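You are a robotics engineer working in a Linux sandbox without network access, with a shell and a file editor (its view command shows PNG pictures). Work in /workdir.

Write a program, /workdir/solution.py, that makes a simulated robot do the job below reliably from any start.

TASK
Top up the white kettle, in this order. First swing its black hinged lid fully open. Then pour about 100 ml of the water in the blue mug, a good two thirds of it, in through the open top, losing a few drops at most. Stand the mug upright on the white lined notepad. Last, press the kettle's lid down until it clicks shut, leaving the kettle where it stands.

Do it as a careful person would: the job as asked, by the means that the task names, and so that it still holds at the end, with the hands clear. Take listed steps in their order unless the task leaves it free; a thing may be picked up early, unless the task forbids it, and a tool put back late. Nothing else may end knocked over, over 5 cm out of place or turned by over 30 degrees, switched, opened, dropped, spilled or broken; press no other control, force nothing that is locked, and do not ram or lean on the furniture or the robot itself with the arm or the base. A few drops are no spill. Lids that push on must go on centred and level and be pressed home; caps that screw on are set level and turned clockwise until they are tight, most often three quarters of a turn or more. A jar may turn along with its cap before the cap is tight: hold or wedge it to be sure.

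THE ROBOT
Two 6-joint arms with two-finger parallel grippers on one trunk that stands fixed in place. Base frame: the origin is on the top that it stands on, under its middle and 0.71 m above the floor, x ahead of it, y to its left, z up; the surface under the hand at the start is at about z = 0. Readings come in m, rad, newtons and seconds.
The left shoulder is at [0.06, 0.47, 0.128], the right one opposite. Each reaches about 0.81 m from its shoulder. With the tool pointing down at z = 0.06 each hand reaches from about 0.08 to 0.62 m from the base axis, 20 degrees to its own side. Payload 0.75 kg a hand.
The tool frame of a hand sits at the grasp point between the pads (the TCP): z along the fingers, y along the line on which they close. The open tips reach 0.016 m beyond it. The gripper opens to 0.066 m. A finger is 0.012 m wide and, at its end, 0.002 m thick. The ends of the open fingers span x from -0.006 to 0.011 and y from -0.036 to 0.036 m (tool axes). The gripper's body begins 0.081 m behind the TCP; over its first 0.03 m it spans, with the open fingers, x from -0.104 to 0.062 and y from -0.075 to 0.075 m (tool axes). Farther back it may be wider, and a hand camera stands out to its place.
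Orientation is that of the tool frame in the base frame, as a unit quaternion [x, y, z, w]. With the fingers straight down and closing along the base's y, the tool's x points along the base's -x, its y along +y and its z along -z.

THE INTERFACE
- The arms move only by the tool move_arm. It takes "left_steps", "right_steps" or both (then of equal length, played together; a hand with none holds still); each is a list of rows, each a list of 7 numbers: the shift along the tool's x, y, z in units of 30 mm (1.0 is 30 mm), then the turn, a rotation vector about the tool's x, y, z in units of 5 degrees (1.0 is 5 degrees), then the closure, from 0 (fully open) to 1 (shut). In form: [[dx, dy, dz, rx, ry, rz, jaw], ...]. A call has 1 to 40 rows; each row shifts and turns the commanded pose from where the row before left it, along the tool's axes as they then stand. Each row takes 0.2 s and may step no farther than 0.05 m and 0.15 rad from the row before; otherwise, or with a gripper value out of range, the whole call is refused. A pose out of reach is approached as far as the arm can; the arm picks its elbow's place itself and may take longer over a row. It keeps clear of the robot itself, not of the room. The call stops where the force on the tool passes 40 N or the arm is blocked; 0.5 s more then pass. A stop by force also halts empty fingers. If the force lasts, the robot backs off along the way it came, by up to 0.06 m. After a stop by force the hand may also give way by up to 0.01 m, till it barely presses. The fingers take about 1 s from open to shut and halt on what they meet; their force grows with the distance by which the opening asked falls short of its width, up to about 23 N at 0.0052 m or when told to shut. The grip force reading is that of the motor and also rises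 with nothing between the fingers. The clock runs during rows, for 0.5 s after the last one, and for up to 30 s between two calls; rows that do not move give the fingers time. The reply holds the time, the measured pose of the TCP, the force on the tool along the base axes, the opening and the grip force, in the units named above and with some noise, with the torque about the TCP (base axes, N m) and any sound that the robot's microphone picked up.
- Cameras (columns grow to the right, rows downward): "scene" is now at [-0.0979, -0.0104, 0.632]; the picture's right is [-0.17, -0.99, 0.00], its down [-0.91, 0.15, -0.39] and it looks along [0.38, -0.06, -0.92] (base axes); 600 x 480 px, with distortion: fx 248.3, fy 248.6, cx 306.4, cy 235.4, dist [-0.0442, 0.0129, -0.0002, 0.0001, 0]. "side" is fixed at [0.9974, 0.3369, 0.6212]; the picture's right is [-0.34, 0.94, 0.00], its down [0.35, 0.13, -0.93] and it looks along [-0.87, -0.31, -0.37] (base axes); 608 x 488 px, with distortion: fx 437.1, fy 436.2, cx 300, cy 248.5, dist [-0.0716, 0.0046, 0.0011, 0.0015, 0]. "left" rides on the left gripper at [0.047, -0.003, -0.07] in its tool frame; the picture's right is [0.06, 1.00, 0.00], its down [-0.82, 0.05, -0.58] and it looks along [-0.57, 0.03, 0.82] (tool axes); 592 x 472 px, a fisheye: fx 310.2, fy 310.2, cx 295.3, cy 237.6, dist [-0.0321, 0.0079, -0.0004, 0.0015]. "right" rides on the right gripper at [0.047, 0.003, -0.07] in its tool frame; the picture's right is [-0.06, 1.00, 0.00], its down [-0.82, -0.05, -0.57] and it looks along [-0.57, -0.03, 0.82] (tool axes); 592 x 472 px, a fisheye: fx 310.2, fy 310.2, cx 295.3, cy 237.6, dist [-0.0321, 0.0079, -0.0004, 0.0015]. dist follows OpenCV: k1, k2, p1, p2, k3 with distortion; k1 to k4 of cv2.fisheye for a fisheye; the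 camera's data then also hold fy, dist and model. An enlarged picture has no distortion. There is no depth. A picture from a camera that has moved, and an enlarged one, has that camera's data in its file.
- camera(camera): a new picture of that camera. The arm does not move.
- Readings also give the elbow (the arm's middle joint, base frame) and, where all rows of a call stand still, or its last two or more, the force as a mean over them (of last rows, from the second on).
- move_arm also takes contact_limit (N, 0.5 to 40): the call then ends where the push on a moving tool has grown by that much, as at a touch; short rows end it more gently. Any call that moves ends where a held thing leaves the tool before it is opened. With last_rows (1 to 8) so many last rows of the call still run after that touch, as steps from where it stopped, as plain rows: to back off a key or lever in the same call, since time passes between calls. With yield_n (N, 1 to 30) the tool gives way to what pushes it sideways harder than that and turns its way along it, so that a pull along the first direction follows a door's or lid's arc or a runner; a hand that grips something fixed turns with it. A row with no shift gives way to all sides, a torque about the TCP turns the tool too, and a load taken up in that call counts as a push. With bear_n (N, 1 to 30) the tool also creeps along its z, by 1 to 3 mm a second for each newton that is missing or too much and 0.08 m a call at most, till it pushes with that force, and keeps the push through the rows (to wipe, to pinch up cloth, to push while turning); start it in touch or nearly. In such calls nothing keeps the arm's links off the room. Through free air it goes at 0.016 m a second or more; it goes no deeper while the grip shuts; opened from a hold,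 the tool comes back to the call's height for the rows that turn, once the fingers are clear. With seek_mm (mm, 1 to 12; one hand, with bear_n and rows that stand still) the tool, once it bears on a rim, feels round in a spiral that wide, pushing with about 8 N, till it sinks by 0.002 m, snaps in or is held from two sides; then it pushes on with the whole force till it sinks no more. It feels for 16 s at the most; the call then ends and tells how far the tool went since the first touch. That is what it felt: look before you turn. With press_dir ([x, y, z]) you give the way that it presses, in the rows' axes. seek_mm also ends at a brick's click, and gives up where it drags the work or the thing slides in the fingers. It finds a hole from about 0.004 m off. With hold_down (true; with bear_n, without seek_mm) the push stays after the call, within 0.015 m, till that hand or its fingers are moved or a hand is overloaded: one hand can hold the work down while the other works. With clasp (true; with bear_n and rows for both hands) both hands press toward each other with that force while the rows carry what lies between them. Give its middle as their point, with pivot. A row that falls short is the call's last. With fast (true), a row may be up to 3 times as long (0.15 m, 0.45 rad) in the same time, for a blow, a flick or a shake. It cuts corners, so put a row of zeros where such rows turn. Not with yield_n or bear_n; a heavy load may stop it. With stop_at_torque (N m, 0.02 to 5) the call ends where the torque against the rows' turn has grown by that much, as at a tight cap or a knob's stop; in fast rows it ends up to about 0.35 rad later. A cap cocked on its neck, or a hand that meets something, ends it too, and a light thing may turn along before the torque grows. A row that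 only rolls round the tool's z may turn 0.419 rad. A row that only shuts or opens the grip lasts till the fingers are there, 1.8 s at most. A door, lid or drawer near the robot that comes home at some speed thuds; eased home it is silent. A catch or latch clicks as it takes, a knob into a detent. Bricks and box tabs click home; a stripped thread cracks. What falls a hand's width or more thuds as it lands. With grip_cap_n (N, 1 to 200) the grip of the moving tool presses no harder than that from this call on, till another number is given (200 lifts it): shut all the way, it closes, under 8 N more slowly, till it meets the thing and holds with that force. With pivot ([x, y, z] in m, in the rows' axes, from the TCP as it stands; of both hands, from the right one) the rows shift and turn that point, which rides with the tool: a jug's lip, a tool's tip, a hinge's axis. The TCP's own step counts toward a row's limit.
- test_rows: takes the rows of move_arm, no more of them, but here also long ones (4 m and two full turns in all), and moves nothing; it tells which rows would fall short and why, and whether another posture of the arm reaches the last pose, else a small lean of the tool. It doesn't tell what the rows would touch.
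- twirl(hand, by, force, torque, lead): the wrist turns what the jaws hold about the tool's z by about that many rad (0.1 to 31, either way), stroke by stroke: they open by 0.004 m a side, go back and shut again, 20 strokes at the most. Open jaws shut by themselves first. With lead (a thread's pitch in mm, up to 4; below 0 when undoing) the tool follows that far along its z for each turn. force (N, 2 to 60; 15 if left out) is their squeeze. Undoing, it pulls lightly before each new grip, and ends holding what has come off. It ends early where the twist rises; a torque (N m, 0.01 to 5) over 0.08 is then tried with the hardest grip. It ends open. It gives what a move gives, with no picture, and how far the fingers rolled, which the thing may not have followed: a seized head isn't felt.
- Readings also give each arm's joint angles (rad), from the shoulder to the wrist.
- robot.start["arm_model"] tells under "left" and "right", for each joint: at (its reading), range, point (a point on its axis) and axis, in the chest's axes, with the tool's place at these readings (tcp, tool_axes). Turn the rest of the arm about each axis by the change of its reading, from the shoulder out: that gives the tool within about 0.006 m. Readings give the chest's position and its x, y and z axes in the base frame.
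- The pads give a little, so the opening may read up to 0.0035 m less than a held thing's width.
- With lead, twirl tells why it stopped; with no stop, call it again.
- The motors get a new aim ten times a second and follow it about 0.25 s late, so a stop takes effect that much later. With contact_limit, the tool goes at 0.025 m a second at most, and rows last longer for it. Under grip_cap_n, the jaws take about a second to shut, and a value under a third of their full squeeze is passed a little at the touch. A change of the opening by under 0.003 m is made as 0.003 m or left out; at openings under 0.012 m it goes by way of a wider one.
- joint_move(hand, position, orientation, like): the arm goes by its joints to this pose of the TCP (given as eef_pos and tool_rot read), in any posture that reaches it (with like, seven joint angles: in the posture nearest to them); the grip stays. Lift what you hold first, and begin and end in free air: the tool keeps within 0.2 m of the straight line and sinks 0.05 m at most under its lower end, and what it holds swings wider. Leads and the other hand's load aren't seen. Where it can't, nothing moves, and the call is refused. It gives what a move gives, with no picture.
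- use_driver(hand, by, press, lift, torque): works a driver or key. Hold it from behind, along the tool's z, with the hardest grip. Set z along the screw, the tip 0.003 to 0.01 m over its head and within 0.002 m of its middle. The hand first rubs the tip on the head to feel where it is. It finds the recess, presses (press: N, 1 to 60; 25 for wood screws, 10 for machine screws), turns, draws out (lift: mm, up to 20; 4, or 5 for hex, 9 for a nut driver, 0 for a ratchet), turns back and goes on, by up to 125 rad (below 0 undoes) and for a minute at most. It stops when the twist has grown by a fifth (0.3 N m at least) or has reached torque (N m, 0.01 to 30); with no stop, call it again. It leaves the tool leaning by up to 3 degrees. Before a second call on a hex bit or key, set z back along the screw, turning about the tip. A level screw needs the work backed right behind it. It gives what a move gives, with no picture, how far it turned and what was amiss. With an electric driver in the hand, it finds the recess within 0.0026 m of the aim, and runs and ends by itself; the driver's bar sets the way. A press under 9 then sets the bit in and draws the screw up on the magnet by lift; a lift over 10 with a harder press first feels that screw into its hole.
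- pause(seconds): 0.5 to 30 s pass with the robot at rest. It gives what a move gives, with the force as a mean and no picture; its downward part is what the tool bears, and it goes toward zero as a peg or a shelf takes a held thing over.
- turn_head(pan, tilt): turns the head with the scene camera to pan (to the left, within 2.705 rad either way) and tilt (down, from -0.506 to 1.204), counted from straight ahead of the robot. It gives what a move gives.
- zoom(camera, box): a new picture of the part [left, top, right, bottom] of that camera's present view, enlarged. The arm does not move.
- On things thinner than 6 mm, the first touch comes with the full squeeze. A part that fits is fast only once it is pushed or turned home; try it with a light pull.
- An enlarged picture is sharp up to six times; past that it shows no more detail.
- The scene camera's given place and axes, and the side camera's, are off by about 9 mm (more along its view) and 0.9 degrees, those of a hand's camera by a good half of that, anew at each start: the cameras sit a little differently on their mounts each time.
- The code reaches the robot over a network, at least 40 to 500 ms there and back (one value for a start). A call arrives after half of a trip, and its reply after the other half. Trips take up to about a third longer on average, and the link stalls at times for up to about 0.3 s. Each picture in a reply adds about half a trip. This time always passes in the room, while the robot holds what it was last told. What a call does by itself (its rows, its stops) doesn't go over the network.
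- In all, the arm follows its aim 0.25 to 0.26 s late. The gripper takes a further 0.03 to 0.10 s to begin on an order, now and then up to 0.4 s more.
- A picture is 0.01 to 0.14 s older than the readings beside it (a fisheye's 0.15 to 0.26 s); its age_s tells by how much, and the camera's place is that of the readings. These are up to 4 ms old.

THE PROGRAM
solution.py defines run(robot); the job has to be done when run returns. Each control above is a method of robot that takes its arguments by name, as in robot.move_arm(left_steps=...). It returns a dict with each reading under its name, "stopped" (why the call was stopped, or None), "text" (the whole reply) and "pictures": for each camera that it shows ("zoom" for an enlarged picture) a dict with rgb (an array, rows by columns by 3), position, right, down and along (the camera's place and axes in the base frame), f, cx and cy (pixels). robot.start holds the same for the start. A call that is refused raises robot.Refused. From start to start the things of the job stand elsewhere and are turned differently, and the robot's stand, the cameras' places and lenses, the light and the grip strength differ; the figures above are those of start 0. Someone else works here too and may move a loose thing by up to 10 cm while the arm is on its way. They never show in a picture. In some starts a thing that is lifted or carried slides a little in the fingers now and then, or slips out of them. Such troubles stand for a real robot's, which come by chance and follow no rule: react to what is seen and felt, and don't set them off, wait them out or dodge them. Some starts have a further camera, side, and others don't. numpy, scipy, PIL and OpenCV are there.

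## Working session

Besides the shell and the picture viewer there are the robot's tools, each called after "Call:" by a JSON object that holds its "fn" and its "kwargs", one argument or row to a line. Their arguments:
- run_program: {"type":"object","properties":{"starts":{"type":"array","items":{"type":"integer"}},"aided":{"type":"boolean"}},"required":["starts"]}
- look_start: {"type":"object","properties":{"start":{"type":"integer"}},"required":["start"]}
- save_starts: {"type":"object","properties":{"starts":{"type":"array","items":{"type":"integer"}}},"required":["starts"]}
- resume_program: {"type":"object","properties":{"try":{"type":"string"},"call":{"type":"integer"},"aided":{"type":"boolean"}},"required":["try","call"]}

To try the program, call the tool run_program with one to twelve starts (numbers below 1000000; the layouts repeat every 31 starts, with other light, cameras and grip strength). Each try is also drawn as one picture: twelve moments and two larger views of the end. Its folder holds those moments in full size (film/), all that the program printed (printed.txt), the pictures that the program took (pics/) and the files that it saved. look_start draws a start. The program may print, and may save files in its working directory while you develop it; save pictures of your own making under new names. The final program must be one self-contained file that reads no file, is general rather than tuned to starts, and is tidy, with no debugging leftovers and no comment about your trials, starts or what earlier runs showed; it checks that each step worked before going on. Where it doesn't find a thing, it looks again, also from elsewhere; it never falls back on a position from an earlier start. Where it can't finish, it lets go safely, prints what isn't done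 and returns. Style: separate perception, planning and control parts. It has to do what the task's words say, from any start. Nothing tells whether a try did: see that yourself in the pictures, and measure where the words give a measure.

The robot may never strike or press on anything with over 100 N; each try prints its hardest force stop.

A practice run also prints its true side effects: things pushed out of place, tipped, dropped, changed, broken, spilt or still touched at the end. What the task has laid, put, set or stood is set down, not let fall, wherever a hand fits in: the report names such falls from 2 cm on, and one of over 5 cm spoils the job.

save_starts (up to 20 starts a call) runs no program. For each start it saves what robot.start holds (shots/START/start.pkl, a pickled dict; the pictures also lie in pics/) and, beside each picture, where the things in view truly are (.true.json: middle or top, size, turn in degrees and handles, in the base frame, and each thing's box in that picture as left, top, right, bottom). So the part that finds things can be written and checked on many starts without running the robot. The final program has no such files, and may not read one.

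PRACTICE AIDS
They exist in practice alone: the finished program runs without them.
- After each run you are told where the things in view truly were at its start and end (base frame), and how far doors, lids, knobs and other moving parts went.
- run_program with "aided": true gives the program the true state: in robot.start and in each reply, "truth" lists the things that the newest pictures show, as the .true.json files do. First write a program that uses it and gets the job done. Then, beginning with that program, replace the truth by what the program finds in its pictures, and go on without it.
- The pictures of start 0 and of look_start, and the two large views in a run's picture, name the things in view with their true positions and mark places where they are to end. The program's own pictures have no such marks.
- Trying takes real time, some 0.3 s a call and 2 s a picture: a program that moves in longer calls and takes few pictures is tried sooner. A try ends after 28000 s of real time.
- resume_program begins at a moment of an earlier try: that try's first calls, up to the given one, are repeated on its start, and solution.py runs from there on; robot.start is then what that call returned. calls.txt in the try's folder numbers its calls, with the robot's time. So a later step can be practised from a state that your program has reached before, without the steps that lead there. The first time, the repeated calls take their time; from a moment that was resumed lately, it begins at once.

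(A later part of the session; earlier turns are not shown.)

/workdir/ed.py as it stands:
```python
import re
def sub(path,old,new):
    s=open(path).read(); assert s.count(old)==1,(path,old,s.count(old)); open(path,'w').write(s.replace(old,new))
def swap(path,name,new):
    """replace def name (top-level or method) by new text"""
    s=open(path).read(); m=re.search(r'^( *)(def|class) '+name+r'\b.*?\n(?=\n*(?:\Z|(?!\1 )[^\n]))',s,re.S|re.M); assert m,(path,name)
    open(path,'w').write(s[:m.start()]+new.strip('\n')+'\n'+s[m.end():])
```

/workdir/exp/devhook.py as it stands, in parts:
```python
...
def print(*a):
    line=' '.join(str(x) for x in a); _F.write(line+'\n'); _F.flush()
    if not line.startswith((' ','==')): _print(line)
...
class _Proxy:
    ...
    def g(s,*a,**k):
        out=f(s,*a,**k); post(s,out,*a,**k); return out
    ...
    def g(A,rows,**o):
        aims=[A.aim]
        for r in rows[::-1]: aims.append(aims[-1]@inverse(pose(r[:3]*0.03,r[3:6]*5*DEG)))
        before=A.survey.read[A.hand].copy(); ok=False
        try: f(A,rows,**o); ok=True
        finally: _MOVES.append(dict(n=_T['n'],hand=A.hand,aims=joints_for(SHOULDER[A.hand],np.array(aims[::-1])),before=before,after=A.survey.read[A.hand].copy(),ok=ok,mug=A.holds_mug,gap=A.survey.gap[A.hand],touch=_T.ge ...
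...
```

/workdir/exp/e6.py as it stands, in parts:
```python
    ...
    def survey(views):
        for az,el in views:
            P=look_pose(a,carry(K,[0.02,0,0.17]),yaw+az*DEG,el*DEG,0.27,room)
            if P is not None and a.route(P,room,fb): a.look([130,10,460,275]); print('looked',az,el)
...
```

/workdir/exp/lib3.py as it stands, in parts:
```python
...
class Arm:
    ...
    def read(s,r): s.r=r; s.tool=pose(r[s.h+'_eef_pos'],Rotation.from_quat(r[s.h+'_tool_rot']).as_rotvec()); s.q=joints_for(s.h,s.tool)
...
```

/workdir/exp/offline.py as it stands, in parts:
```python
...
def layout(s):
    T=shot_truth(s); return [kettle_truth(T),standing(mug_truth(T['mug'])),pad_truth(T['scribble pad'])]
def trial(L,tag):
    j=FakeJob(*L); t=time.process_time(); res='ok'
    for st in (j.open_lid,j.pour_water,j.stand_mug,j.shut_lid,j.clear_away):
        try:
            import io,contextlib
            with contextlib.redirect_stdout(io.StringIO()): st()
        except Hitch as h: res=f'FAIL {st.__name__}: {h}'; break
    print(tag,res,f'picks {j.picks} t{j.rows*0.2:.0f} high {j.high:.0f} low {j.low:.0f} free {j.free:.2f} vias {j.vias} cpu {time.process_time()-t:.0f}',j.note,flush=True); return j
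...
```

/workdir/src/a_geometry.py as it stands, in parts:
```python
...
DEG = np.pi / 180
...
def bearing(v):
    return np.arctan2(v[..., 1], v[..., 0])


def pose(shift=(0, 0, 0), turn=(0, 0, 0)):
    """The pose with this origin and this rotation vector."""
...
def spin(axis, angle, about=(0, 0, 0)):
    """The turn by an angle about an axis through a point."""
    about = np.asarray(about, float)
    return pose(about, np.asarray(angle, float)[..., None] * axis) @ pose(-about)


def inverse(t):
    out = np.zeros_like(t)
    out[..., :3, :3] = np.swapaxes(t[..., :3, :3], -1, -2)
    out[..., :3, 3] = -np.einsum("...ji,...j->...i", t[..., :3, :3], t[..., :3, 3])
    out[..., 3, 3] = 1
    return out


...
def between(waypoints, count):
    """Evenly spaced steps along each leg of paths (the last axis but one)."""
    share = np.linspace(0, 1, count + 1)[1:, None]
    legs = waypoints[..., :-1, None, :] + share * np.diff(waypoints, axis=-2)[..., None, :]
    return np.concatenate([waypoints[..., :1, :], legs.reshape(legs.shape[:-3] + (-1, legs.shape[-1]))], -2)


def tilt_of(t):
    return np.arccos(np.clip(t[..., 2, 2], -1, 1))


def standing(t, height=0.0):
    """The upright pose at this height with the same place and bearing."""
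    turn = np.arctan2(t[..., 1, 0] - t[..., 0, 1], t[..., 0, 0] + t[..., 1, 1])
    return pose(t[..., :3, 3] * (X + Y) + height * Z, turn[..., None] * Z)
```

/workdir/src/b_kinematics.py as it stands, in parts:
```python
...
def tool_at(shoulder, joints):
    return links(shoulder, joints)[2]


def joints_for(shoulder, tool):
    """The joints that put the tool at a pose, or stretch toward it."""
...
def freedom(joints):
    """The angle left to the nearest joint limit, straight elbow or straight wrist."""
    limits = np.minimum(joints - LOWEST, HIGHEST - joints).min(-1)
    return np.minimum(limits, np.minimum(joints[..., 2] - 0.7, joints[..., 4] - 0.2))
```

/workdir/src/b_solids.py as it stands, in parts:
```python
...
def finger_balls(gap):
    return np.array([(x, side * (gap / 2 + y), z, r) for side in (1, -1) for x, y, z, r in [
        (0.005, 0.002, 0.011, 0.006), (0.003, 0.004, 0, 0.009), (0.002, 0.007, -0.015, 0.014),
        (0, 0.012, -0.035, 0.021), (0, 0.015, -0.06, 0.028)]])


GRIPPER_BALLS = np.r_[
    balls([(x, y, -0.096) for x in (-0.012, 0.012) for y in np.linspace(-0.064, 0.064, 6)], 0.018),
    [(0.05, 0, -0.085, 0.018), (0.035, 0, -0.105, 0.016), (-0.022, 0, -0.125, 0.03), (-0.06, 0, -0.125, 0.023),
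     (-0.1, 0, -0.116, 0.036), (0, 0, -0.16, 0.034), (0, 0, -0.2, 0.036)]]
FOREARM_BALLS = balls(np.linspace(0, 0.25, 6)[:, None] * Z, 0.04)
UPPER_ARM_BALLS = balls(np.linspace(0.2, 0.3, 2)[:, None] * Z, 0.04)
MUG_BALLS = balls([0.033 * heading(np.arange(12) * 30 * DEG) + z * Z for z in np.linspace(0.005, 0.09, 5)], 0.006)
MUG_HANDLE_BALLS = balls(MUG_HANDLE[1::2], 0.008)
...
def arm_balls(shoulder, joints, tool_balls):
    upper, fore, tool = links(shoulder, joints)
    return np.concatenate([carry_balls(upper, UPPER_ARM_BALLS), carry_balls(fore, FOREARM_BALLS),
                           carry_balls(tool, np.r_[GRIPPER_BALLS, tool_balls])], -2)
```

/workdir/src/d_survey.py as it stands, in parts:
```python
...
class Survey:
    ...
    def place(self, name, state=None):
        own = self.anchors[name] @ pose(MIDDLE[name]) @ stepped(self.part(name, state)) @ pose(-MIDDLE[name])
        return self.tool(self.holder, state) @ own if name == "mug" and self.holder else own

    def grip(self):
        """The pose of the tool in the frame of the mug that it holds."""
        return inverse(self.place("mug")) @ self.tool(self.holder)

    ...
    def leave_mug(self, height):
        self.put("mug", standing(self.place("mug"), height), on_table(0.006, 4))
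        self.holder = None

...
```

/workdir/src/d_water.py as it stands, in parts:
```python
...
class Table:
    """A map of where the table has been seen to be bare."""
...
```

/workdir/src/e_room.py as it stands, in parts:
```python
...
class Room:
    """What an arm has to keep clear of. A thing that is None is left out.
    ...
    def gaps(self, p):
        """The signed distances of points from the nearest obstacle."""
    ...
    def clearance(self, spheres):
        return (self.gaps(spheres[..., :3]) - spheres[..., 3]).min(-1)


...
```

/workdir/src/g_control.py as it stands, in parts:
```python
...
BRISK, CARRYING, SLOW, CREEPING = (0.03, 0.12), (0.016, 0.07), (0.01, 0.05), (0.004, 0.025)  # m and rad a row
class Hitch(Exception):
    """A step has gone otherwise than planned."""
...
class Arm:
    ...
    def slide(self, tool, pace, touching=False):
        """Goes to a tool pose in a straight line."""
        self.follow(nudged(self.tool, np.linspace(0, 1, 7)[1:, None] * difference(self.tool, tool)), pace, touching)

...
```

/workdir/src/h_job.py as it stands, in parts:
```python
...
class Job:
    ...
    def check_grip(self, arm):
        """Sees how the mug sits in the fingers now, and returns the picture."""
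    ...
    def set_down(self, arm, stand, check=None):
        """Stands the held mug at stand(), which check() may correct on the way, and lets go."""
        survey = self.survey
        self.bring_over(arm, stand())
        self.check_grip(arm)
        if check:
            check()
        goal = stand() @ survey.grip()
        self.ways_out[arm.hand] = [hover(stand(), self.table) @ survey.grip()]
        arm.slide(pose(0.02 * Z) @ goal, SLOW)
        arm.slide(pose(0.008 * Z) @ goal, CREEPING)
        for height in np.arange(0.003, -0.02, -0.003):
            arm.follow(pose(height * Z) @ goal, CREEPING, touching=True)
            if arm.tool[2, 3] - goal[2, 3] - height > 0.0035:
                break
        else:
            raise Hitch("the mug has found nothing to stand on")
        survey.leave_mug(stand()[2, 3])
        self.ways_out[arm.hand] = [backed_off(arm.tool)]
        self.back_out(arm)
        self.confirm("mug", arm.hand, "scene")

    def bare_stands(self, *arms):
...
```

Call:
{"fn": "resume_program", "kwargs": {
  "try": "023_start37",
  "call": 43
}}

```text
start 37: the program ran to its end; ended at 121 s after 18 calls; force stops 0; side effects: mug is still touched; picture: runs/033_start37/film.png
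truly, at the start (base frame, m): kettle lid middle [0.422, -0.02, 0.199], turned to -0.0 degrees (shut 0.0, open 82.0); mug middle [0.086, -0.187, 0.048], turned -89.0 degrees; kettle middle [0.444, -0.003, 0.098], turned 39.0 degrees; scribble pad middle [0.351, -0.276, 0.005], turned 116.0 degrees; thick black marker middle [0.332, 0.503, 0.008], turned -97.0 degrees; long double marker cap middle [0.302, 0.483, 0.006], turned 81.0 degrees; broad pen nib middle [0.276, 0.466, 0.004], turned to 0.0 degrees (shut 0.0, open 2.0); grey twin-tip pen middle [0.337, 0.456, 0.004], turned -100.0 degrees; peach gel pen middle [0.346, 0.465, 0.005], turned -99.0 degrees; black sign pen middle [0.357, 0.439, 0.005], turned -99.0 degrees; black double marker middle [0.367, 0.472, 0.005], turned -99.0 degrees; black brush pen middle [0.373, 0.484, 0.005], turned -98.0 degrees; olive gel pen middle [0.333, 0.529, 0.004], turned -94.0 degrees; wooden pen tray middle [0.285, -0.55, 0.012], turned 0.0 degrees; frosted gel pen middle [0.3, 0.381, 0.004], turned -97.0 degrees; grey rollerball pen middle [0.334, 0.565, 0.005], turned -92.0 degrees
truly, at the end (base frame, m): kettle lid middle [0.461, 0.011, 0.256], turned to 81.9 degrees (shut 0.0, open 82.0); mug middle [0.196, -0.017, 0.088], turned 139.0 degrees; kettle middle [0.444, -0.003, 0.098], turned 39.0 degrees; scribble pad middle [0.351, -0.276, 0.005], turned 116.0 degrees; right table drawer middle [0.092, -0.24, -0.098], slid to 0.0 (shut 0.0, open 0.28); rollerball cap middle [0.304, 0.208, 0.005], turned 12.0 degrees; frosted gel pen cap middle [0.369, 0.187, 0.004], turned -102.0 degrees; long double marker cap middle [0.302, 0.483, 0.006], turned 81.0 degrees; brush pen cap middle [0.271, 0.236, 0.005], turned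 -137.0 degrees; thick black marker middle [0.332, 0.503, 0.008], turned -97.0 degrees; broad pen nib middle [0.276, 0.466, 0.004], turned to 0.0 degrees (shut 0.0, open 2.0); grey twin-tip pen middle [0.337, 0.456, 0.004], turned -100.0 degrees; peach gel pen middle [0.346, 0.465, 0.005], turned -99.0 degrees; clipped twin-tip pen cap middle [0.313, 0.222, 0.005], turned -158.0 degrees; black sign pen middle [0.357, 0.439, 0.005], turned -99.0 degrees; thick marker cap middle [0.342, 0.213, 0.007], turned -125.0 degrees
truly, parts that move: kettle lid turns from 0 (shut) to 82 (open) degrees: -0 at the start, -0 to 82 on the way, 81.9 at the end; broad pen nib turns from 0 (shut) to 2 (open) degrees: 0 at the start, 0 to 0 on the way, 0 at the end; right table drawer slides from 0 (shut) to 280 (open) mm: 0 at the start, 0 to 0 on the way, 0 at the end; kettle switch turns from 0 (shut) to 14 (open) degrees: 0 at the start, 0 to 0 on the way, 0 at the end
water 138.4291925975263 -> 35.31658609782801 onset 54.74032287197218 ready 47.740322871972175
```

```bash
cd /workdir && cat runs/033_start37/log.txt && python - <<'E'
import cv2,glob,numpy as np
ims=[]
for r in ['026','027','033']:
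  for t in ['9final']:
    im=cv2.imread(f'runs/{r}_start37/x_{t}.png'); im=cv2.resize(im,(600,600)); im=np.clip((im.astype(float)-np.median(im))*3+150,0,255).astype(np.uint8); cv2.putText(im,r+t,(5,20),0,0.7,(0,255,255),2); ims.append(im)
cv2.imwrite('view/t.png',np.hstack(ims))
E
```

```text
== carry_mug @44 right  cpu 1
    45 mv r 0.01  [ 0.4  0.5 -0.5 -0.1 -0.   0.3]
  46 t84 right mug ok 0.97 n102 h1.0  grip r35.6 z67.6 lean0.5
    48 mv r 0.016  [ 1.5  0.4  0.7 -0.2  0.3 -0.5]
  49 t98 scene kettle ok 0.91 n74 h1.0 
  50 t98 right mug ok 0.96 n100 h1.0  grip r35.6 z67.3 lean0.5
    51 mv r 0.004  [-0.3 -1.3  0.2 -0.   0.2 -0.2]
    53 mv r (0.03, 0.12217304763960307)  [ 1.1  0.3  2.   0.1  0.4 -0.4]
    55 mv r 0.01  [ 0.8 -2.3  0.4 -0.1  0.  -0.4]
    57 mv r 0.01  [ 0.4  0.8 -0.6 -0.   0.1  0. ]
== gauge @58 right  cpu 3
== carry_mug @58 right  cpu 3
    59 mv r 0.016  [ 0.4  1.1 -0.6 -0.2 -0.1  0.2]
  60 t120 right mug ok 0.95 n99 h1.0  grip r35.6 z67.5 lean0.6
    water_seen 35.31658609782801
```

View /workdir/view/t.png

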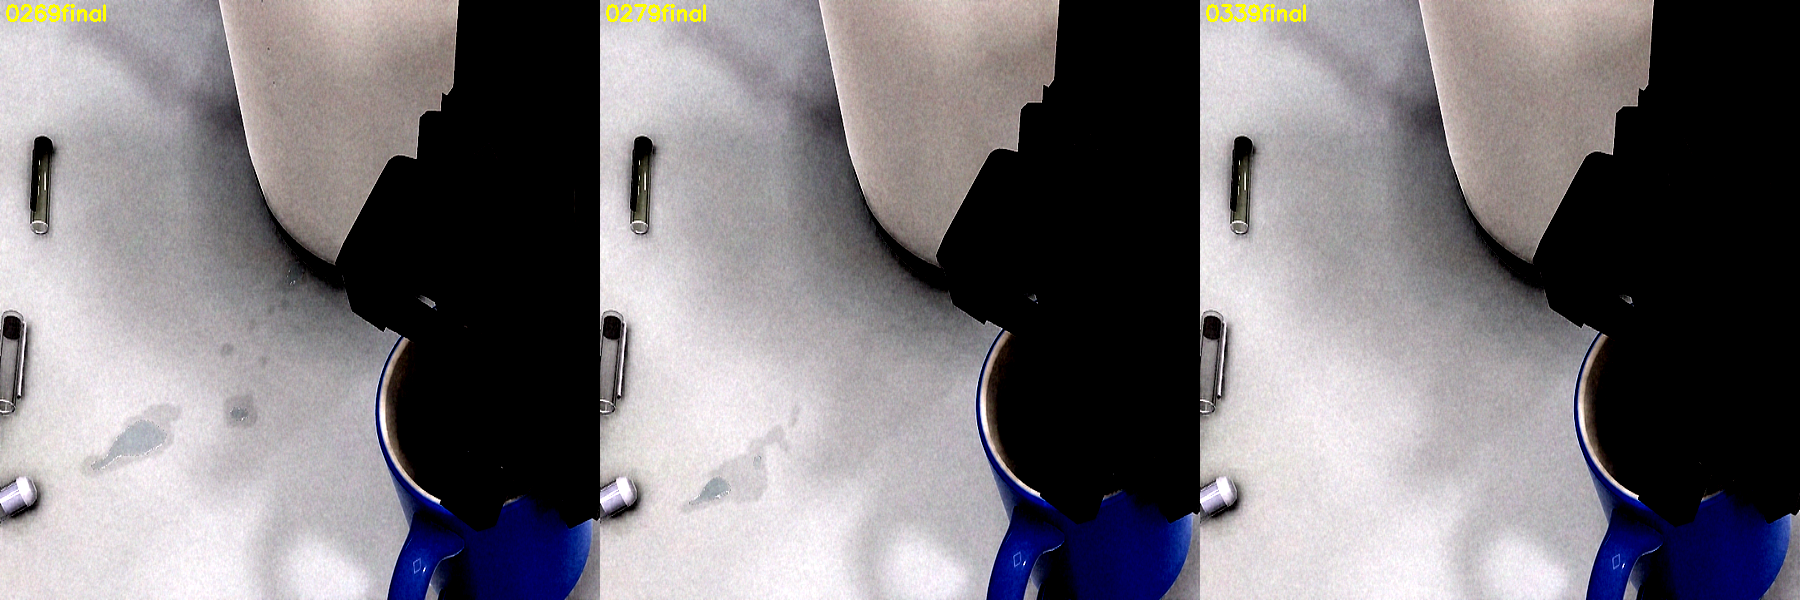

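```bash
cd /workdir && cat exp/off_rand.py; cat load.py | head -40; grep -n "def standing" -A6 src/a_geometry.py; cat runs/031_start126/printed.txt
```

```text
import sys; ARG=sys.argv[1:]; sys.argv=sys.argv[:1]
exec(open('exp/offline.py').read())
def shifted(seed):
    rng=np.random.default_rng(seed); LS=[s for s in STARTS if s<31]; s=LS[seed%len(LS)]
    for _ in range(1000):
        L=layout(s); i=rng.choice([0,1,1,2]); d=heading(rng.uniform(0,7))*rng.uniform(0.04,0.1)
        L[i]=pose(d)@L[i]@spin(Z,rng.normal()*15*DEG); K,M,P=L
        padpts=carry(P,combinations(np.linspace(-.1,.1,9),np.linspace(-.07,.07,7),[0.005]).T)
        if Room(K,0,floor=None).clearance(carry_balls(M,np.r_[MUG_BALLS,MUG_HANDLE_BALLS]))>0.015 and Room(K,0,M,floor=None).gaps(padpts).min()>0.005 and from_robot(carry(K,0.05*Z))>0.12 and M[0,3]>-0.01: return L,f"{seed} L{s} {'KMP'[i]} {d[:2].round(2)}"
if ARG:
    for seed in range(*map(int,ARG)): trial(*shifted(seed))
import glob as _g
for _f in sorted(_g.glob('/workdir/src/*.py'))+['/workdir/dev.py']: exec(compile(open(_f).read(),_f,'exec'))
107:def standing(t, height=0.0):
108-    """The upright pose at this height with the same place and bearing."""
109-    turn = np.arctan2(t[..., 1, 0] - t[..., 0, 1], t[..., 0, 0] + t[..., 1, 1])
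110-    return pose(t[..., :3, 3] * (X + Y) + height * Z, turn[..., None] * Z)
111-
112-
poured about 103 of 136 ml
stand_mug: the left arm has no free route
Done.
```

```bash
cd /workdir && python - <<'E'
from ed import *
sub('src/h_job.py','''            raise Hitch("the mug has found nothing to stand on")
        survey.leave_mug(stand()[2, 3])
''','''            raise Hitch("the mug has found nothing to stand on")
        self.check_grip(arm)
        if tilt_of(survey.place("mug")) > 5 * DEG:
            arm.slide(standing(survey.place("mug"), stand()[2, 3]) @ survey.grip(), CREEPING, touching=True)
        survey.leave_mug(stand()[2, 3])
''')
E
mkdir -p exp/routes; cat > exp/t_route.py <<'E'
"""hand-over layouts with noise; saves the route problems that need the later rounds or fail"""
import sys; ARGS=sys.argv[1:]; sys.argv=sys.argv[:1]
exec(open('exp/off_rand.py').read())
_pr=plan_route; _po=postures_round; N=[0]; CNT=[0]
def postures_round(sh,a,b,count,grip):
    CNT[0]=count; return _po(sh,a,b,count,grip)
def plan_route(*a):
    CNT[0]=0; r=_pr(*a); N[0]+=1
    if r is None or CNT[0]>600:
        room=a[3]; d=dict(vars(room)); d['table']=room.table and dict(vars(room.table))
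        pickle.dump((a[:3],d,a[4:]),open(f'exp/routes/{SEED}_{N[0]}_{"fail" if r is None else CNT[0]}.pkl','wb'))
    return r
LS=[s for s in STARTS if s<31]
for SEED in range(*map(int,ARGS)):
    rng=np.random.default_rng(SEED); s=HO[SEED%len(HO)] if (HO:=[2,5,7,14,16,19,21,26,1]) else 0
    if s not in LS: continue
    L=[pose(np.r_[rng.normal(size=2)*0.012,0])@T@spin(Z,rng.normal()*6*DEG) for T in layout(s)]
    trial(L,f'{SEED} L{s}')
E
for r in runs/025* runs/03[01]*; do n=$(grep -c . $r/calls.txt); s=${r#*start}; echo -n "$((s%31)):$n "; done; echo
```

```text
7:126 9:146 10:94 11:98 12:95 13:92 14:150 15:122 16:148 17:98 18:100 19:147 20:96 21:145 22:97 23:90 24:96 25:96 26:147 27:97 28:148 30:98 14:149 0:96 1:183 2:152 4:93 5:98 6:97 12:94 22:98 18:98 
```

```bash
cd /workdir && sed -i 's/\[2,5,7,14,16,19,21,26,1\]/[2,2,9,14,16,19,21,26,28,1,2]/' exp/t_route.py && (OMP_NUM_THREADS=1 nohup python exp/t_route.py 0 66 2 > exp/routes/a.txt 2>&1 &) ; (OMP_NUM_THREADS=1 nohup python exp/t_route.py 1 66 2 > exp/routes/b.txt 2>&1 &) ; sleep 560; cat exp/routes/*.txt | cut -c1-150; ls exp/routes
```

```text
0 L2 ok picks 3 t190 high 21 low 32 free 0.11 vias 3 cpu 10  lidr(180,-40,-10) pourl3.1 lidr(180,-40,-10)
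2 L9 ok picks 3 t181 high 19 low 31 free 0.13 vias 3 cpu 8  lidr(150,-50,-30) pourl2.8 lidr(150,-50,-30)
4 L16 ok picks 3 t208 high 33 low 42 free 0.14 vias 5 cpu 11  lidr(165,-50,-10) pourl3.4 lidr(165,-50,-10)
6 L21 FAIL pour_water: the right arm has no free route picks 1 t24 high 0 low 0 free 0.04 vias 0 cpu 5  lidr(75,-80,-90)
8 L28 ok picks 1 t135 high 18 low 15 free 0.07 vias 3 cpu 7  lidl(315,20,20) pourr2.7 lidl(315,20,20)
10 L2 ok picks 3 t191 high 31 low 30 free 0.11 vias 4 cpu 9  lidr(180,-40,-10) pourl3.0 lidr(180,-40,-10)
12 L2 ok picks 3 t188 high 21 low 34 free 0.02 vias 3 cpu 10  lidl(60,-40,-40) pourl3.1 lidl(60,-40,-40)
14 L14 ok picks 3 t195 high 27 low 31 free 0.09 vias 5 cpu 10  lidl(150,-30,-30) pourl2.9 lidl(150,-30,-30)
16 L19 ok picks 3 t184 high 23 low 29 free 0.06 vias 4 cpu 10  lidl(75,-50,-50) pourl3.4 lidl(75,-50,-50)
18 L26 ok picks 3 t185 high 28 low 29 free 0.03 vias 4 cpu 10  lidl(60,-50,-50) pourl3.4 lidl(60,-50,-50)
20 L1 ok picks 3 t184 high 27 low 27 free 0.13 vias 2 cpu 11  lidr(0,30,0) pourl3.3 lidr(0,30,0)
22 L2 ok picks 3 t203 high 30 low 39 free 0.07 vias 4 cpu 19  lidl(225,40,40) pourl2.8 lidl(225,40,40)
24 L9 ok picks 3 t182 high 21 low 27 free 0.13 vias 3 cpu 6  lidr(135,-50,-30) pourl2.9 lidr(135,-50,-30)
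26 L16 FAIL stand_mug: the left arm has no free route picks 2 t115 high 23 low 16 free 0.08 vias 3 cpu 12  lidr(165,-40,-10) pourl3.4
28 L21 ok picks 3 t173 high 15 low 27 free 0.11 vias 1 cpu 11  lidl(285,-80,-90) pourl3.4 lidl(285,-80,-90)
30 L28 ok picks 3 t193 high 29 low 29 free 0.07 vias 3 cpu 15  lidl(180,-10,-10) pourl3.5 lidl(180,-10,-10)
32 L2 ok picks 3 t182 high 21 low 32 free 0.02 vias 3 cpu 12  lidl(75,-30,-30) pourl3.0 lidl(75,-30,-30)
34 L2 ok picks 3 t190 high 20 low 34 free 0.14 vias 4 cpu 14  lidr(330,40,20) pourl3.4 lidr(330,40,20)
36 L14 ok picks 3 t203 high 23 low 36 free 0.11 vias 4 cpu 14  lidl(315,20,20) pourl3.5 lidl(315,20,20)
38 L19 ok picks 3 t181 high 21 low 30 free 0.08 vias 5 cpu 9  lidl(75,-50,-50) pourl3.4 lidl(75,-50,-50)
40 L26 ok picks 3 t193 high 26 low 33 free 0.04 vias 4 cpu 16  lidl(60,-40,-40) pourl3.1 lidl(60,-40,-40)
42 L1 ok picks 3 t190 high 27 low 32 free 0.09 vias 4 cpu 15  lidr(180,-30,-10) pourl3.4 lidr(180,-30,-10)
44 L2 ok picks 3 t183 high 21 low 32 free 0.11 vias 3 cpu 10  lidl(90,-30,-30) pourl3.1 lidl(90,-30,-30)
46 L9 ok picks 3 t183 high 20 low 32 free 0.06 vias 3 cpu 7  lidr(135,-50,-30) pourl3.2 lidr(135,-50,-30)
48 L16 ok picks 3 t188 high 25 low 29 free 0.02 vias 3 cpu 11  lidl(45,-50,-50) pourl3.4 lidl(45,-50,-50)
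50 L21 ok picks 2 t137 high 14 low 21 free 0.14 vias 1 cpu 9  lidl(285,-80,-90) pourl2.9 lidl(285,-80,-90)
52 L28 FAIL pour_water: the right arm has no free route picks 1 t36 high 0 low 0 free 0.19 vias 1 cpu 8  lidl(210,10,10)
54 L2 ok picks 3 t196 high 25 low 31 free 0.17 vias 3 cpu 13  lidr(165,-40,-10) pourl3.3 lidr(165,-40,-10)
56 L2 ok picks 3 t186 high 24 low 31 free 0.14 vias 3 cpu 12  lidr(345,40,10) pourl3.4 lidr(345,40,10)
58 L14 ok picks 3 t197 high 28 low 30 free 0.00 vias 5 cpu 12  lidl(330,20,20) pourl3.3 lidl(330,20,20)
60 L19 ok picks 3 t183 high 24 low 29 free 0.01 vias 4 cpu 11  lidl(75,-50,-50) pourl3.4 lidl(75,-50,-50)
62 L26 ok picks 3 t194 high 30 low 28 free 0.11 vias 4 cpu 15  lidr(180,-40,-10) pourl3.2 lidr(180,-40,-10)
64 L1 FAIL stand_mug: the left arm has no free route picks 2 t109 high 22 low 16 free 0.15 vias 3 cpu 13  lidr(30,30,20) pourl3.3
1 L2 ok picks 3 t186 high 21 low 32 free 0.01 vias 3 cpu 10  lidl(75,-30,-30) pourl3.1 lidl(75,-30,-30)
3 L14 ok picks 3 t194 high 26 low 29 free 0.12 vias 4 cpu 9  lidl(135,-30,-30) pourl2.6 lidl(135,-30,-30)
5 L19 ok picks 3 t183 high 24 low 28 free 0.07 vias 3 cpu 16  lidl(75,-50,-50) pourl3.4 lidl(75,-50,-50)
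7 L26 ok picks 3 t184 high 24 low 30 free 0.03 vias 3 cpu 10  lidl(60,-40,-40) pourl3.2 lidl(60,-40,-40)
9 L1 ok picks 3 t191 high 26 low 32 free 0.04 vias 3 cpu 15  lidr(330,30,20) pourl3.2 lidr(330,30,20)
11 L2 ok picks 3 t189 high 22 low 33 free 0.07 vias 3 cpu 11  lidl(75,-40,-40) pourl3.1 lidl(75,-40,-40)
13 L9 FAIL pour_water: neither arm reaches there with the mug picks 0 t21 high 0 low 0 free 0.24 vias 0 cpu 1  lidr(315,40,20)
15 L16 ok picks 3 t187 high 27 low 29 free 0.03 vias 3 cpu 10  lidr(0,40,0) pourl3.4 lidr(0,40,0)
17 L21 FAIL pour_water: the right arm has no free route picks 1 t29 high 0 low 0 free 0.10 vias 0 cpu 5  lidr(90,-70,-90)
19 L28 ok picks 3 t193 high 35 low 32 free 0.04 vias 4 cpu 22  lidl(210,20,20) pourl3.5 lidl(210,20,20)
21 L2 ok picks 3 t204 high 24 low 39 free 0.05 vias 4 cpu 13  lidl(60,-20,-20) pourl3.1 lidl(60,-20,-20)
23 L2 ok picks 3 t191 high 23 low 35 free 0.03 vias 5 cpu 10  lidl(75,-30,-30) pourl3.0 lidl(75,-30,-30)
25 L14 ok picks 3 t189 high 31 low 26 free 0.08 vias 4 cpu 12  lidl(150,-30,-30) pourl3.3 lidl(150,-30,-30)
27 L19 ok picks 3 t177 high 20 low 29 free 0.05 vias 3 cpu 10  lidl(75,-50,-50) pourl3.4 lidl(75,-50,-50)
29 L26 ok picks 3 t185 high 26 low 28 free 0.15 vias 3 cpu 11  lidl(75,-40,-40) pourl3.3 lidl(75,-40,-40)
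31 L1 FAIL pour_water: the right arm has no free route picks 1 t33 high 0 low 0 free 0.27 vias 0 cpu 7  lidr(15,30,10)
33 L2 ok picks 3 t195 high 21 low 32 free 0.11 vias 3 cpu 10  lidr(180,-40,-10) pourl3.1 lidr(180,-40,-10)
35 L9 ok picks 3 t177 high 19 low 26 free 0.11 vias 3 cpu 8  lidr(135,-50,-30) pourl3.0 lidr(135,-50,-30)
37 L16 ok picks 3 t186 high 26 low 30 free 0.04 vias 4 cpu 12  lidl(225,40,40) pourl3.1 lidl(225,40,40)
39 L21 ok picks 3 t169 high 15 low 27 free 0.12 vias 1 cpu 11  lidl(285,-80,-90) pourl3.4 lidl(285,-80,-90)
41 L28 FAIL stand_mug: the left arm has no free route picks 2 t106 high 24 low 13 free 0.16 vias 4 cpu 11  lidl(210,10,10) pourl3.5
43 L2 ok picks 3 t182 high 24 low 30 free 0.03 vias 5 cpu 12  lidl(60,-30,-30) pourl2.8 lidl(60,-30,-30)
45 L2 ok picks 3 t207 high 37 low 29 free 0.11 vias 3 cpu 11  lidr(180,-40,-10) pourl3.1 lidr(180,-40,-10)
47 L14 ok picks 3 t196 high 26 low 34 free 0.11 vias 7 cpu 14  lidl(330,20,20) pourl3.3 lidl(330,20,20)
49 L19 ok picks 3 t181 high 21 low 31 free 0.07 vias 4 cpu 11  lidl(75,-50,-50) pourl3.4 lidl(75,-50,-50)
51 L26 ok picks 3 t182 high 23 low 29 free 0.11 vias 3 cpu 15  lidl(75,-40,-40) pourl3.4 lidl(75,-40,-40)
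53 L1 ok picks 3 t192 high 32 low 29 free 0.09 vias 5 cpu 11  lidr(180,-30,-10) pourl3.4 lidr(180,-30,-10)
55 L2 ok picks 3 t192 high 21 low 32 free 0.11 vias 3 cpu 10  lidr(195,-30,-10) pourl3.0 lidr(195,-30,-10)
57 L9 ok picks 3 t179 high 18 low 27 free 0.14 vias 3 cpu 6  lidr(105,-50,-40) pourl2.7 lidr(105,-50,-40)
59 L16 ok picks 3 t181 high 28 low 24 free 0.12 vias 4 cpu 11  lidl(45,-60,-60) pourl3.0 lidl(45,-60,-60)
61 L21 ok picks 3 t174 high 15 low 28 free 0.12 vias 1 cpu 10  lidl(300,-80,-90) pourl3.4 lidl(300,-80,-90)
63 L28 ok picks 3 t198 high 28 low 28 free 0.17 vias 4 cpu 18  lidl(0,0,0) pourl3.5 lidl(0,0,0)
65 L2 ok picks 3 t190 high 21 low 38 free 0.15 vias 5 cpu 9  lidr(345,40,10) pourl3.3 lidr(345,40,10)
11_129_2000.pkl
14_133_2000.pkl
15_148_3000.pkl
17_159_fail.pkl
19_163_2000.pkl
19_166_3000.pkl
19_169_2000.pkl
19_173_3000.pkl
19_174_2000.pkl
21_193_2000.pkl
21_194_2000.pkl
22_220_2000.pkl
22_221_2000.pkl
22_222_3000.pkl
22_226_2000.pkl
22_228_2000.pkl
23_215_2000.pkl
25_235_2000.pkl
25_237_2000.pkl
26_257_2000.pkl
26_262_3000.pkl
26_264_fail.pkl
29_287_2000.pkl
2_39_2000.pkl
30_294_2000.pkl
30_300_3000.pkl
31_297_fail.pkl
32_326_2000.pkl
34_336_3000.pkl
36_363_3000.pkl
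36_364_2000.pkl
37_353_2000.pkl
37_359_2000.pkl
3_35_2000.pkl
40_402_3000.pkl
40_409_2000.pkl
40_413_2000.pkl
41_397_fail.pkl
42_431_3000.pkl
42_435_2000.pkl
43_409_2000.pkl
43_410_2000.pkl
45_437_2000.pkl
47_452_2000.pkl
47_453_2000.pkl
47_454_2000.pkl
48_495_3000.pkl
49_475_2000.pkl
4_54_3000.pkl
51_496_2000.pkl
51_502_2000.pkl
51_504_3000.pkl
52_527_fail.pkl
54_541_3000.pkl
56_562_3000.pkl
58_581_2000.pkl
58_582_2000.pkl
59_583_2000.pkl
5_57_2000.pkl
5_58_3000.pkl
5_62_2000.pkl
62_619_3000.pkl
62_629_2000.pkl
62_631_2000.pkl
63_625_2000.pkl
63_626_2000.pkl
63_627_2000.pkl
63_631_3000.pkl
64_639_2000.pkl
64_645_2000.pkl
64_647_fail.pkl
65_647_2000.pkl
6_64_fail.pkl
7_80_2000.pkl
9_102_2000.pkl
9_106_2000.pkl
9_94_3000.pkl
a.txt
b.txt
```

```bash
cd /workdir && cat > exp/an_route.py <<'E'
exec(open('load.py').read())
import glob,sys
np.set_printoptions(suppress=True,linewidth=200,precision=3)
def load(f):
    (sh,a,b),d,(tb,grip)=pickle.load(open(f,'rb'))
    if d['table'] is not None: t=Table(); vars(t).update(d['table']); d['table']=t
    return sh,a,b,Room(**d),tb,grip
def describe(f):
    sh,a,b,room,tb,grip=load(f); print(f,'L' if sh[1]>0 else 'R','grip' if grip is not None else 'empty','kettle',room.kettle[:2,3],round(bearing(room.kettle[:3,0])/DEG))
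    for n,j in (('start',a),('goal ',b)):
        T=tool_at(sh,j); B=arm_balls(sh,j,tb); g=room.gaps(B[:,:3])-B[:,3]; i=g.argmin()
        ups=[room.clearance(arm_balls(sh,joints_for(sh,pose(h*Z)@T),tb)) for h in (0.02,0.04,0.08,0.16,0.24)]
        fr=[freedom(joints_for(sh,pose(h*Z)@T)) for h in (0.02,0.04,0.08,0.16,0.24)]
        print('  ',n,T[:3,3],'j',j.round(2),'free %.2f'%freedom(j),'clear %.3f'%g[i],'ball',i,B[i,:3],'tilt',None if grip is None else round(tilt_of(T@inverse(grip))/DEG),'\n        up',np.array(ups),np.array(fr).round(2))
if __name__=='__main__' and len(sys.argv)>1:
    for f in sorted(glob.glob('exp/routes/'+sys.argv[1])): describe(f)
E
python exp/an_route.py '*fail.pkl'; python - <<'E'
exec(open('load.py').read())
print(len(UPPER_ARM_BALLS),len(FOREARM_BALLS),len(GRIPPER_BALLS),len(finger_balls(0.004)),len(MUG_BALLS),len(MUG_HANDLE_BALLS))
E
```

```text
exp/routes/17_159_fail.pkl R empty kettle [0.452 0.141] -17
   start [0.502 0.043 0.276] j [ 0.7   0.55  1.27  1.95  0.61 -0.57] free 0.41 clear 0.020 ball 32 [0.504 0.054 0.241] tilt None 
        up [0.021 0.025 0.041 0.06  0.054] [ 0.39  0.38  0.36  0.01 -0.5 ]
   goal  [ 0.111 -0.122  0.229] j [ 1.43 -0.04  1.62 -0.    1.54 -0.44] free 0.66 clear 0.088 ball 0 [ 0.059 -0.479  0.328] tilt None 
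        up [0.088 0.088 0.088 0.086 0.074] [ 0.59  0.52  0.38  0.04 -0.5 ]
exp/routes/26_264_fail.pkl L grip kettle [0.233 0.087] -123
   start [0.02  0.194 0.109] j [-1.72 -0.18  2.18  0.    1.14  0.73] free 0.93 clear 0.039 ball 37 [0.025 0.246 0.045] tilt 0 
        up [0.049 0.057 0.071 0.076 0.084] [0.98 0.91 0.78 0.51 0.23]
   goal  [ 0.063 -0.051  0.109] j [-1.56  0.62  1.05 -0.    1.48  2.97] free 0.08 clear 0.022 ball 13 [-0.002 -0.051  0.205] tilt 0 
        up [0.023 0.024 0.024 0.03  0.049] [ 0.08  0.08  0.05 -0.5  -0.5 ]
exp/routes/31_297_fail.pkl R grip kettle [0.313 0.022] -104
   start [ 0.109 -0.258  0.109] j [ 1.34 -0.39  2.37 -0.    1.16  0.03] free 0.74 clear 0.039 ball 43 [ 0.105 -0.256  0.045] tilt 0 
        up [0.059 0.069 0.067 0.068 0.073] [0.79 0.84 0.74 0.48 0.21]
   goal  [0.145 0.006 0.109] j [ 1.39  0.47  1.3   0.    1.37 -1.05] free 0.60 clear 0.028 ball 15 [0.179 0.028 0.205] tilt 0 
        up [0.029 0.026 0.033 0.055 0.056] [ 0.55  0.5   0.37 -0.07 -0.5 ]
exp/routes/41_397_fail.pkl L grip kettle [0.224 0.088] -176
   start [0.042 0.239 0.109] j [-1.65 -0.34  2.33  0.    1.15 -1.3 ] free 0.78 clear 0.039 ball 24 [0.136 0.205 0.225] tilt 0 
        up [0.036 0.036 0.045 0.071 0.076] [0.83 0.88 0.75 0.49 0.22]
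   goal  [ 0.098 -0.025  0.109] j [-1.49  0.52  1.22 -0.    1.4   0.95] free 0.52 clear 0.020 ball 100 [0.136 0.014 0.081] tilt 0 
        up [0.029 0.027 0.03  0.033 0.023] [ 0.47  0.41  0.27 -0.29 -0.5 ]
exp/routes/52_527_fail.pkl R grip kettle [0.229 0.087] -176
   start [ 0.094 -0.146  0.109] j [ 1.47 -0.03  2.01  0.    1.16 -0.09] free 0.96 clear 0.039 ball 47 [ 0.151 -0.177  0.045] tilt 0 
        up [0.059 0.078 0.081 0.082 0.088] [0.97 0.91 0.77 0.51 0.22]
   goal  [ 0.162 -0.049  0.109] j [ 1.33  0.3   1.56 -0.    1.27  2.73] free 0.32 clear 0.019 ball 19 [ 0.223 -0.026  0.205] tilt 0 
        up [0.023 0.021 0.023 0.057 0.061] [ 0.32  0.32  0.32  0.32 -0.36]
exp/routes/64_647_fail.pkl L grip kettle [0.312 0.016] -117
   start [0.129 0.202 0.109] j [-1.32 -0.19  2.19 -0.    1.14  0.78] free 0.92 clear 0.039 ball 37 [0.106 0.257 0.045] tilt 0 
        up [0.059 0.065 0.08  0.081 0.084] [0.97 0.91 0.78 0.51 0.23]
   goal  [ 0.145 -0.006  0.109] j [-1.39  0.47  1.3  -0.    1.37  1.05] free 0.60 clear 0.023 ball 47 [0.158 0.025 0.045] tilt 0 
        up [0.023 0.025 0.045 0.045 0.056] [ 0.55  0.5   0.37 -0.07 -0.5 ]
exp/routes/6_64_fail.pkl R empty kettle [0.451 0.158] -29
   start [0.479 0.055 0.296] j [0.85 0.44 1.22 0.79 0.25 0.64] free 0.05 clear 0.023 ball 32 [0.479 0.057 0.259] tilt None 
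        up [0.027 0.033 0.056 0.054 0.058] [ 0.1   0.15  0.22 -0.5  -0.5 ]
   goal  [ 0.126 -0.096  0.229] j [ 1.4   0.05  1.5  -0.    1.56 -0.26] free 0.64 clear 0.088 ball 0 [ 0.062 -0.46   0.328] tilt None 
        up [0.088 0.088 0.087 0.079 0.072] [ 0.57  0.5   0.36 -0.11 -0.5 ]
2 6 19 10 60 5
```

```bash
cd /workdir && cat src/b_kinematics.py && cat > exp/an_route2.py <<'E'
import sys; A=sys.argv[1:]; sys.argv=sys.argv[:1]
exec(open('exp/an_route.py').read())
for f in ['17_159_fail','6_64_fail']:
    sh,a,b,room,tb,grip=load(f'exp/routes/{f}.pkl')
    print(f, 'lid',room.lid)
    for h in (0,0.04,0.08,0.12):
        j=joints_for(sh,pose(h*Z)@tool_at(sh,a)); P=between(np.array([j,b]),20)
        print(h,j.round(2),'\n  ',room.clearance(arm_balls(sh,P,tb)).round(3),'\n  ',freedom(P).round(2))
E
python exp/an_route2.py
```

```text
# =====================================================================================
# The arms' kinematics. Joints: waist, shoulder, elbow, forearm roll, wrist pitch, roll.
# =====================================================================================

HANDS = ("left", "right")
SHOULDER = {"left": np.array([0.06, 0.47, 0.128]), "right": np.array([0.06, -0.47, 0.128])}
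UPPER_ARM, FOREARM, HAND = np.array([0.06, 0.0, 0.3]), 0.3, 0.2
OPEN = 0.066  # the fingers' widest gap
LOWEST = np.array([-3.054, -1.815, 0.035, -3.054, -1.833, -3.054])
HIGHEST = np.array([3.054, 1.222, 3.107, 3.054, 2.199, 3.054])


def links(shoulder, joints):
    """The poses of the upper arm, the forearm and the tool."""
    q = np.moveaxis(np.asarray(joints, float), -1, 0)[..., None]
    upper = pose(shoulder, q[0] * Z) @ pose(turn=q[1] * Y)
    fore = upper @ pose(UPPER_ARM, q[2] * Y) @ pose(turn=q[3] * Z)
    return upper, fore, fore @ pose(FOREARM * Z, q[4] * Y) @ pose(HAND * Z, q[5] * Z)


def tool_at(shoulder, joints):
    return links(shoulder, joints)[2]


def joints_for(shoulder, tool):
    """The joints that put the tool at a pose, or stretch toward it."""
    wrist = carry(tool, -HAND * Z) - shoulder
    upper, lean = np.linalg.norm(UPPER_ARM), np.arctan2(UPPER_ARM[0], UPPER_ARM[2])
    elbow = np.arccos(np.clip(((wrist**2).sum(-1) - upper**2 - FOREARM**2) / (2 * upper * FOREARM), -1, 1))
    rise = np.arctan2(np.hypot(wrist[..., 0], wrist[..., 1]), wrist[..., 2])
    rise -= np.arctan2(FOREARM * np.sin(elbow), upper + FOREARM * np.cos(elbow))
    m = inverse(spin(Z, bearing(wrist)) @ spin(Y, rise + elbow)) @ tool
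    return np.stack([bearing(wrist), rise - lean, elbow + lean,
                     bearing(m[..., :3, 2]), tilt_of(m), np.arctan2(m[..., 2, 1], -m[..., 2, 0])], -1)


def joints_along(shoulder, tools):
    """The joints along paths of poses (the last stacking axis), with no jumps in the rolls."""
    return np.unwrap(joints_for(shoulder, tools), axis=-2)


def freedom(joints):
    """The angle left to the nearest joint limit, straight elbow or straight wrist."""
    limits = np.minimum(joints - LOWEST, HIGHEST - joints).min(-1)
    return np.minimum(limits, np.minimum(joints[..., 2] - 0.7, joints[..., 4] - 0.2))


17_159_fail lid 1.4311699866353502
0 [ 0.7   0.55  1.27  1.95  0.61 -0.57] 
   [0.02  0.007 0.029 0.039 0.052 0.066 0.074 0.076 0.078 0.08  0.082 0.083 0.084 0.085 0.086 0.087 0.087 0.088 0.088 0.088 0.088] 
   [0.41 0.46 0.5  0.55 0.6  0.64 0.68 0.69 0.71 0.73 0.75 0.76 0.78 0.8  0.82 0.83 0.84 0.8  0.75 0.7  0.66]
0.04 [ 0.7   0.52  1.19  1.79  0.58 -0.37] 
   [0.025 0.008 0.032 0.057 0.068 0.074 0.076 0.078 0.079 0.081 0.082 0.084 0.085 0.086 0.086 0.087 0.088 0.088 0.088 0.088 0.088] 
   [0.38 0.43 0.47 0.52 0.57 0.59 0.62 0.64 0.66 0.68 0.7  0.72 0.75 0.77 0.79 0.81 0.83 0.8  0.75 0.71 0.66]
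0.08 [ 0.7   0.51  1.07  1.59  0.56 -0.14] 
   [0.041 0.027 0.038 0.06  0.072 0.074 0.076 0.078 0.08  0.081 0.083 0.084 0.085 0.086 0.086 0.087 0.088 0.088 0.088 0.088 0.088] 
   [0.36 0.4  0.43 0.46 0.48 0.51 0.54 0.56 0.59 0.62 0.65 0.67 0.7  0.73 0.76 0.78 0.81 0.81 0.76 0.71 0.66]
0.12 [0.7  0.52 0.92 1.37 0.57 0.12] 
   [0.063 0.054 0.054 0.067 0.072 0.074 0.076 0.078 0.079 0.081 0.082 0.084 0.085 0.086 0.086 0.087 0.088 0.088 0.088 0.088 0.088] 
   [0.22 0.26 0.29 0.33 0.36 0.4  0.43 0.47 0.5  0.54 0.57 0.61 0.64 0.68 0.71 0.75 0.78 0.8  0.75 0.71 0.66]
6_64_fail lid 1.4311699866353502
0 [0.85 0.44 1.22 0.79 0.25 0.64] 
   [0.023 0.018 0.032 0.046 0.052 0.064 0.078 0.079 0.08  0.081 0.082 0.083 0.084 0.085 0.085 0.086 0.086 0.087 0.087 0.088 0.088] 
   [0.05 0.11 0.18 0.24 0.31 0.38 0.44 0.51 0.57 0.64 0.66 0.68 0.69 0.7  0.72 0.73 0.75 0.76 0.77 0.7  0.64]
0.04 [0.85 0.44 1.09 0.52 0.35 0.91] 
   [0.033 0.026 0.033 0.049 0.068 0.072 0.078 0.079 0.08  0.081 0.082 0.083 0.084 0.085 0.085 0.086 0.086 0.087 0.087 0.088 0.088] 
   [0.15 0.21 0.27 0.33 0.39 0.45 0.51 0.54 0.56 0.58 0.6  0.62 0.64 0.66 0.68 0.7  0.72 0.74 0.76 0.7  0.64]
0.08 [0.85 0.46 0.92 0.38 0.48 1.07] 
   [0.056 0.047 0.048 0.055 0.068 0.075 0.077 0.078 0.079 0.081 0.082 0.083 0.083 0.084 0.085 0.086 0.086 0.087 0.087 0.087 0.088] 
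   [0.22 0.25 0.28 0.31 0.34 0.37 0.4  0.43 0.46 0.48 0.51 0.54 0.57 0.6  0.63 0.66 0.69 0.72 0.75 0.69 0.64]
0.12 [0.85 0.52 0.68 0.29 0.66 1.18] 
   [0.063 0.065 0.067 0.068 0.07  0.072 0.074 0.075 0.077 0.078 0.08  0.081 0.082 0.083 0.084 0.085 0.086 0.087 0.087 0.087 0.088] 
   [-0.02  0.02  0.06  0.1   0.14  0.18  0.22  0.27  0.31  0.35  0.39  0.43  0.47  0.51  0.56  0.6   0.64  0.68  0.72  0.68  0.64]
```

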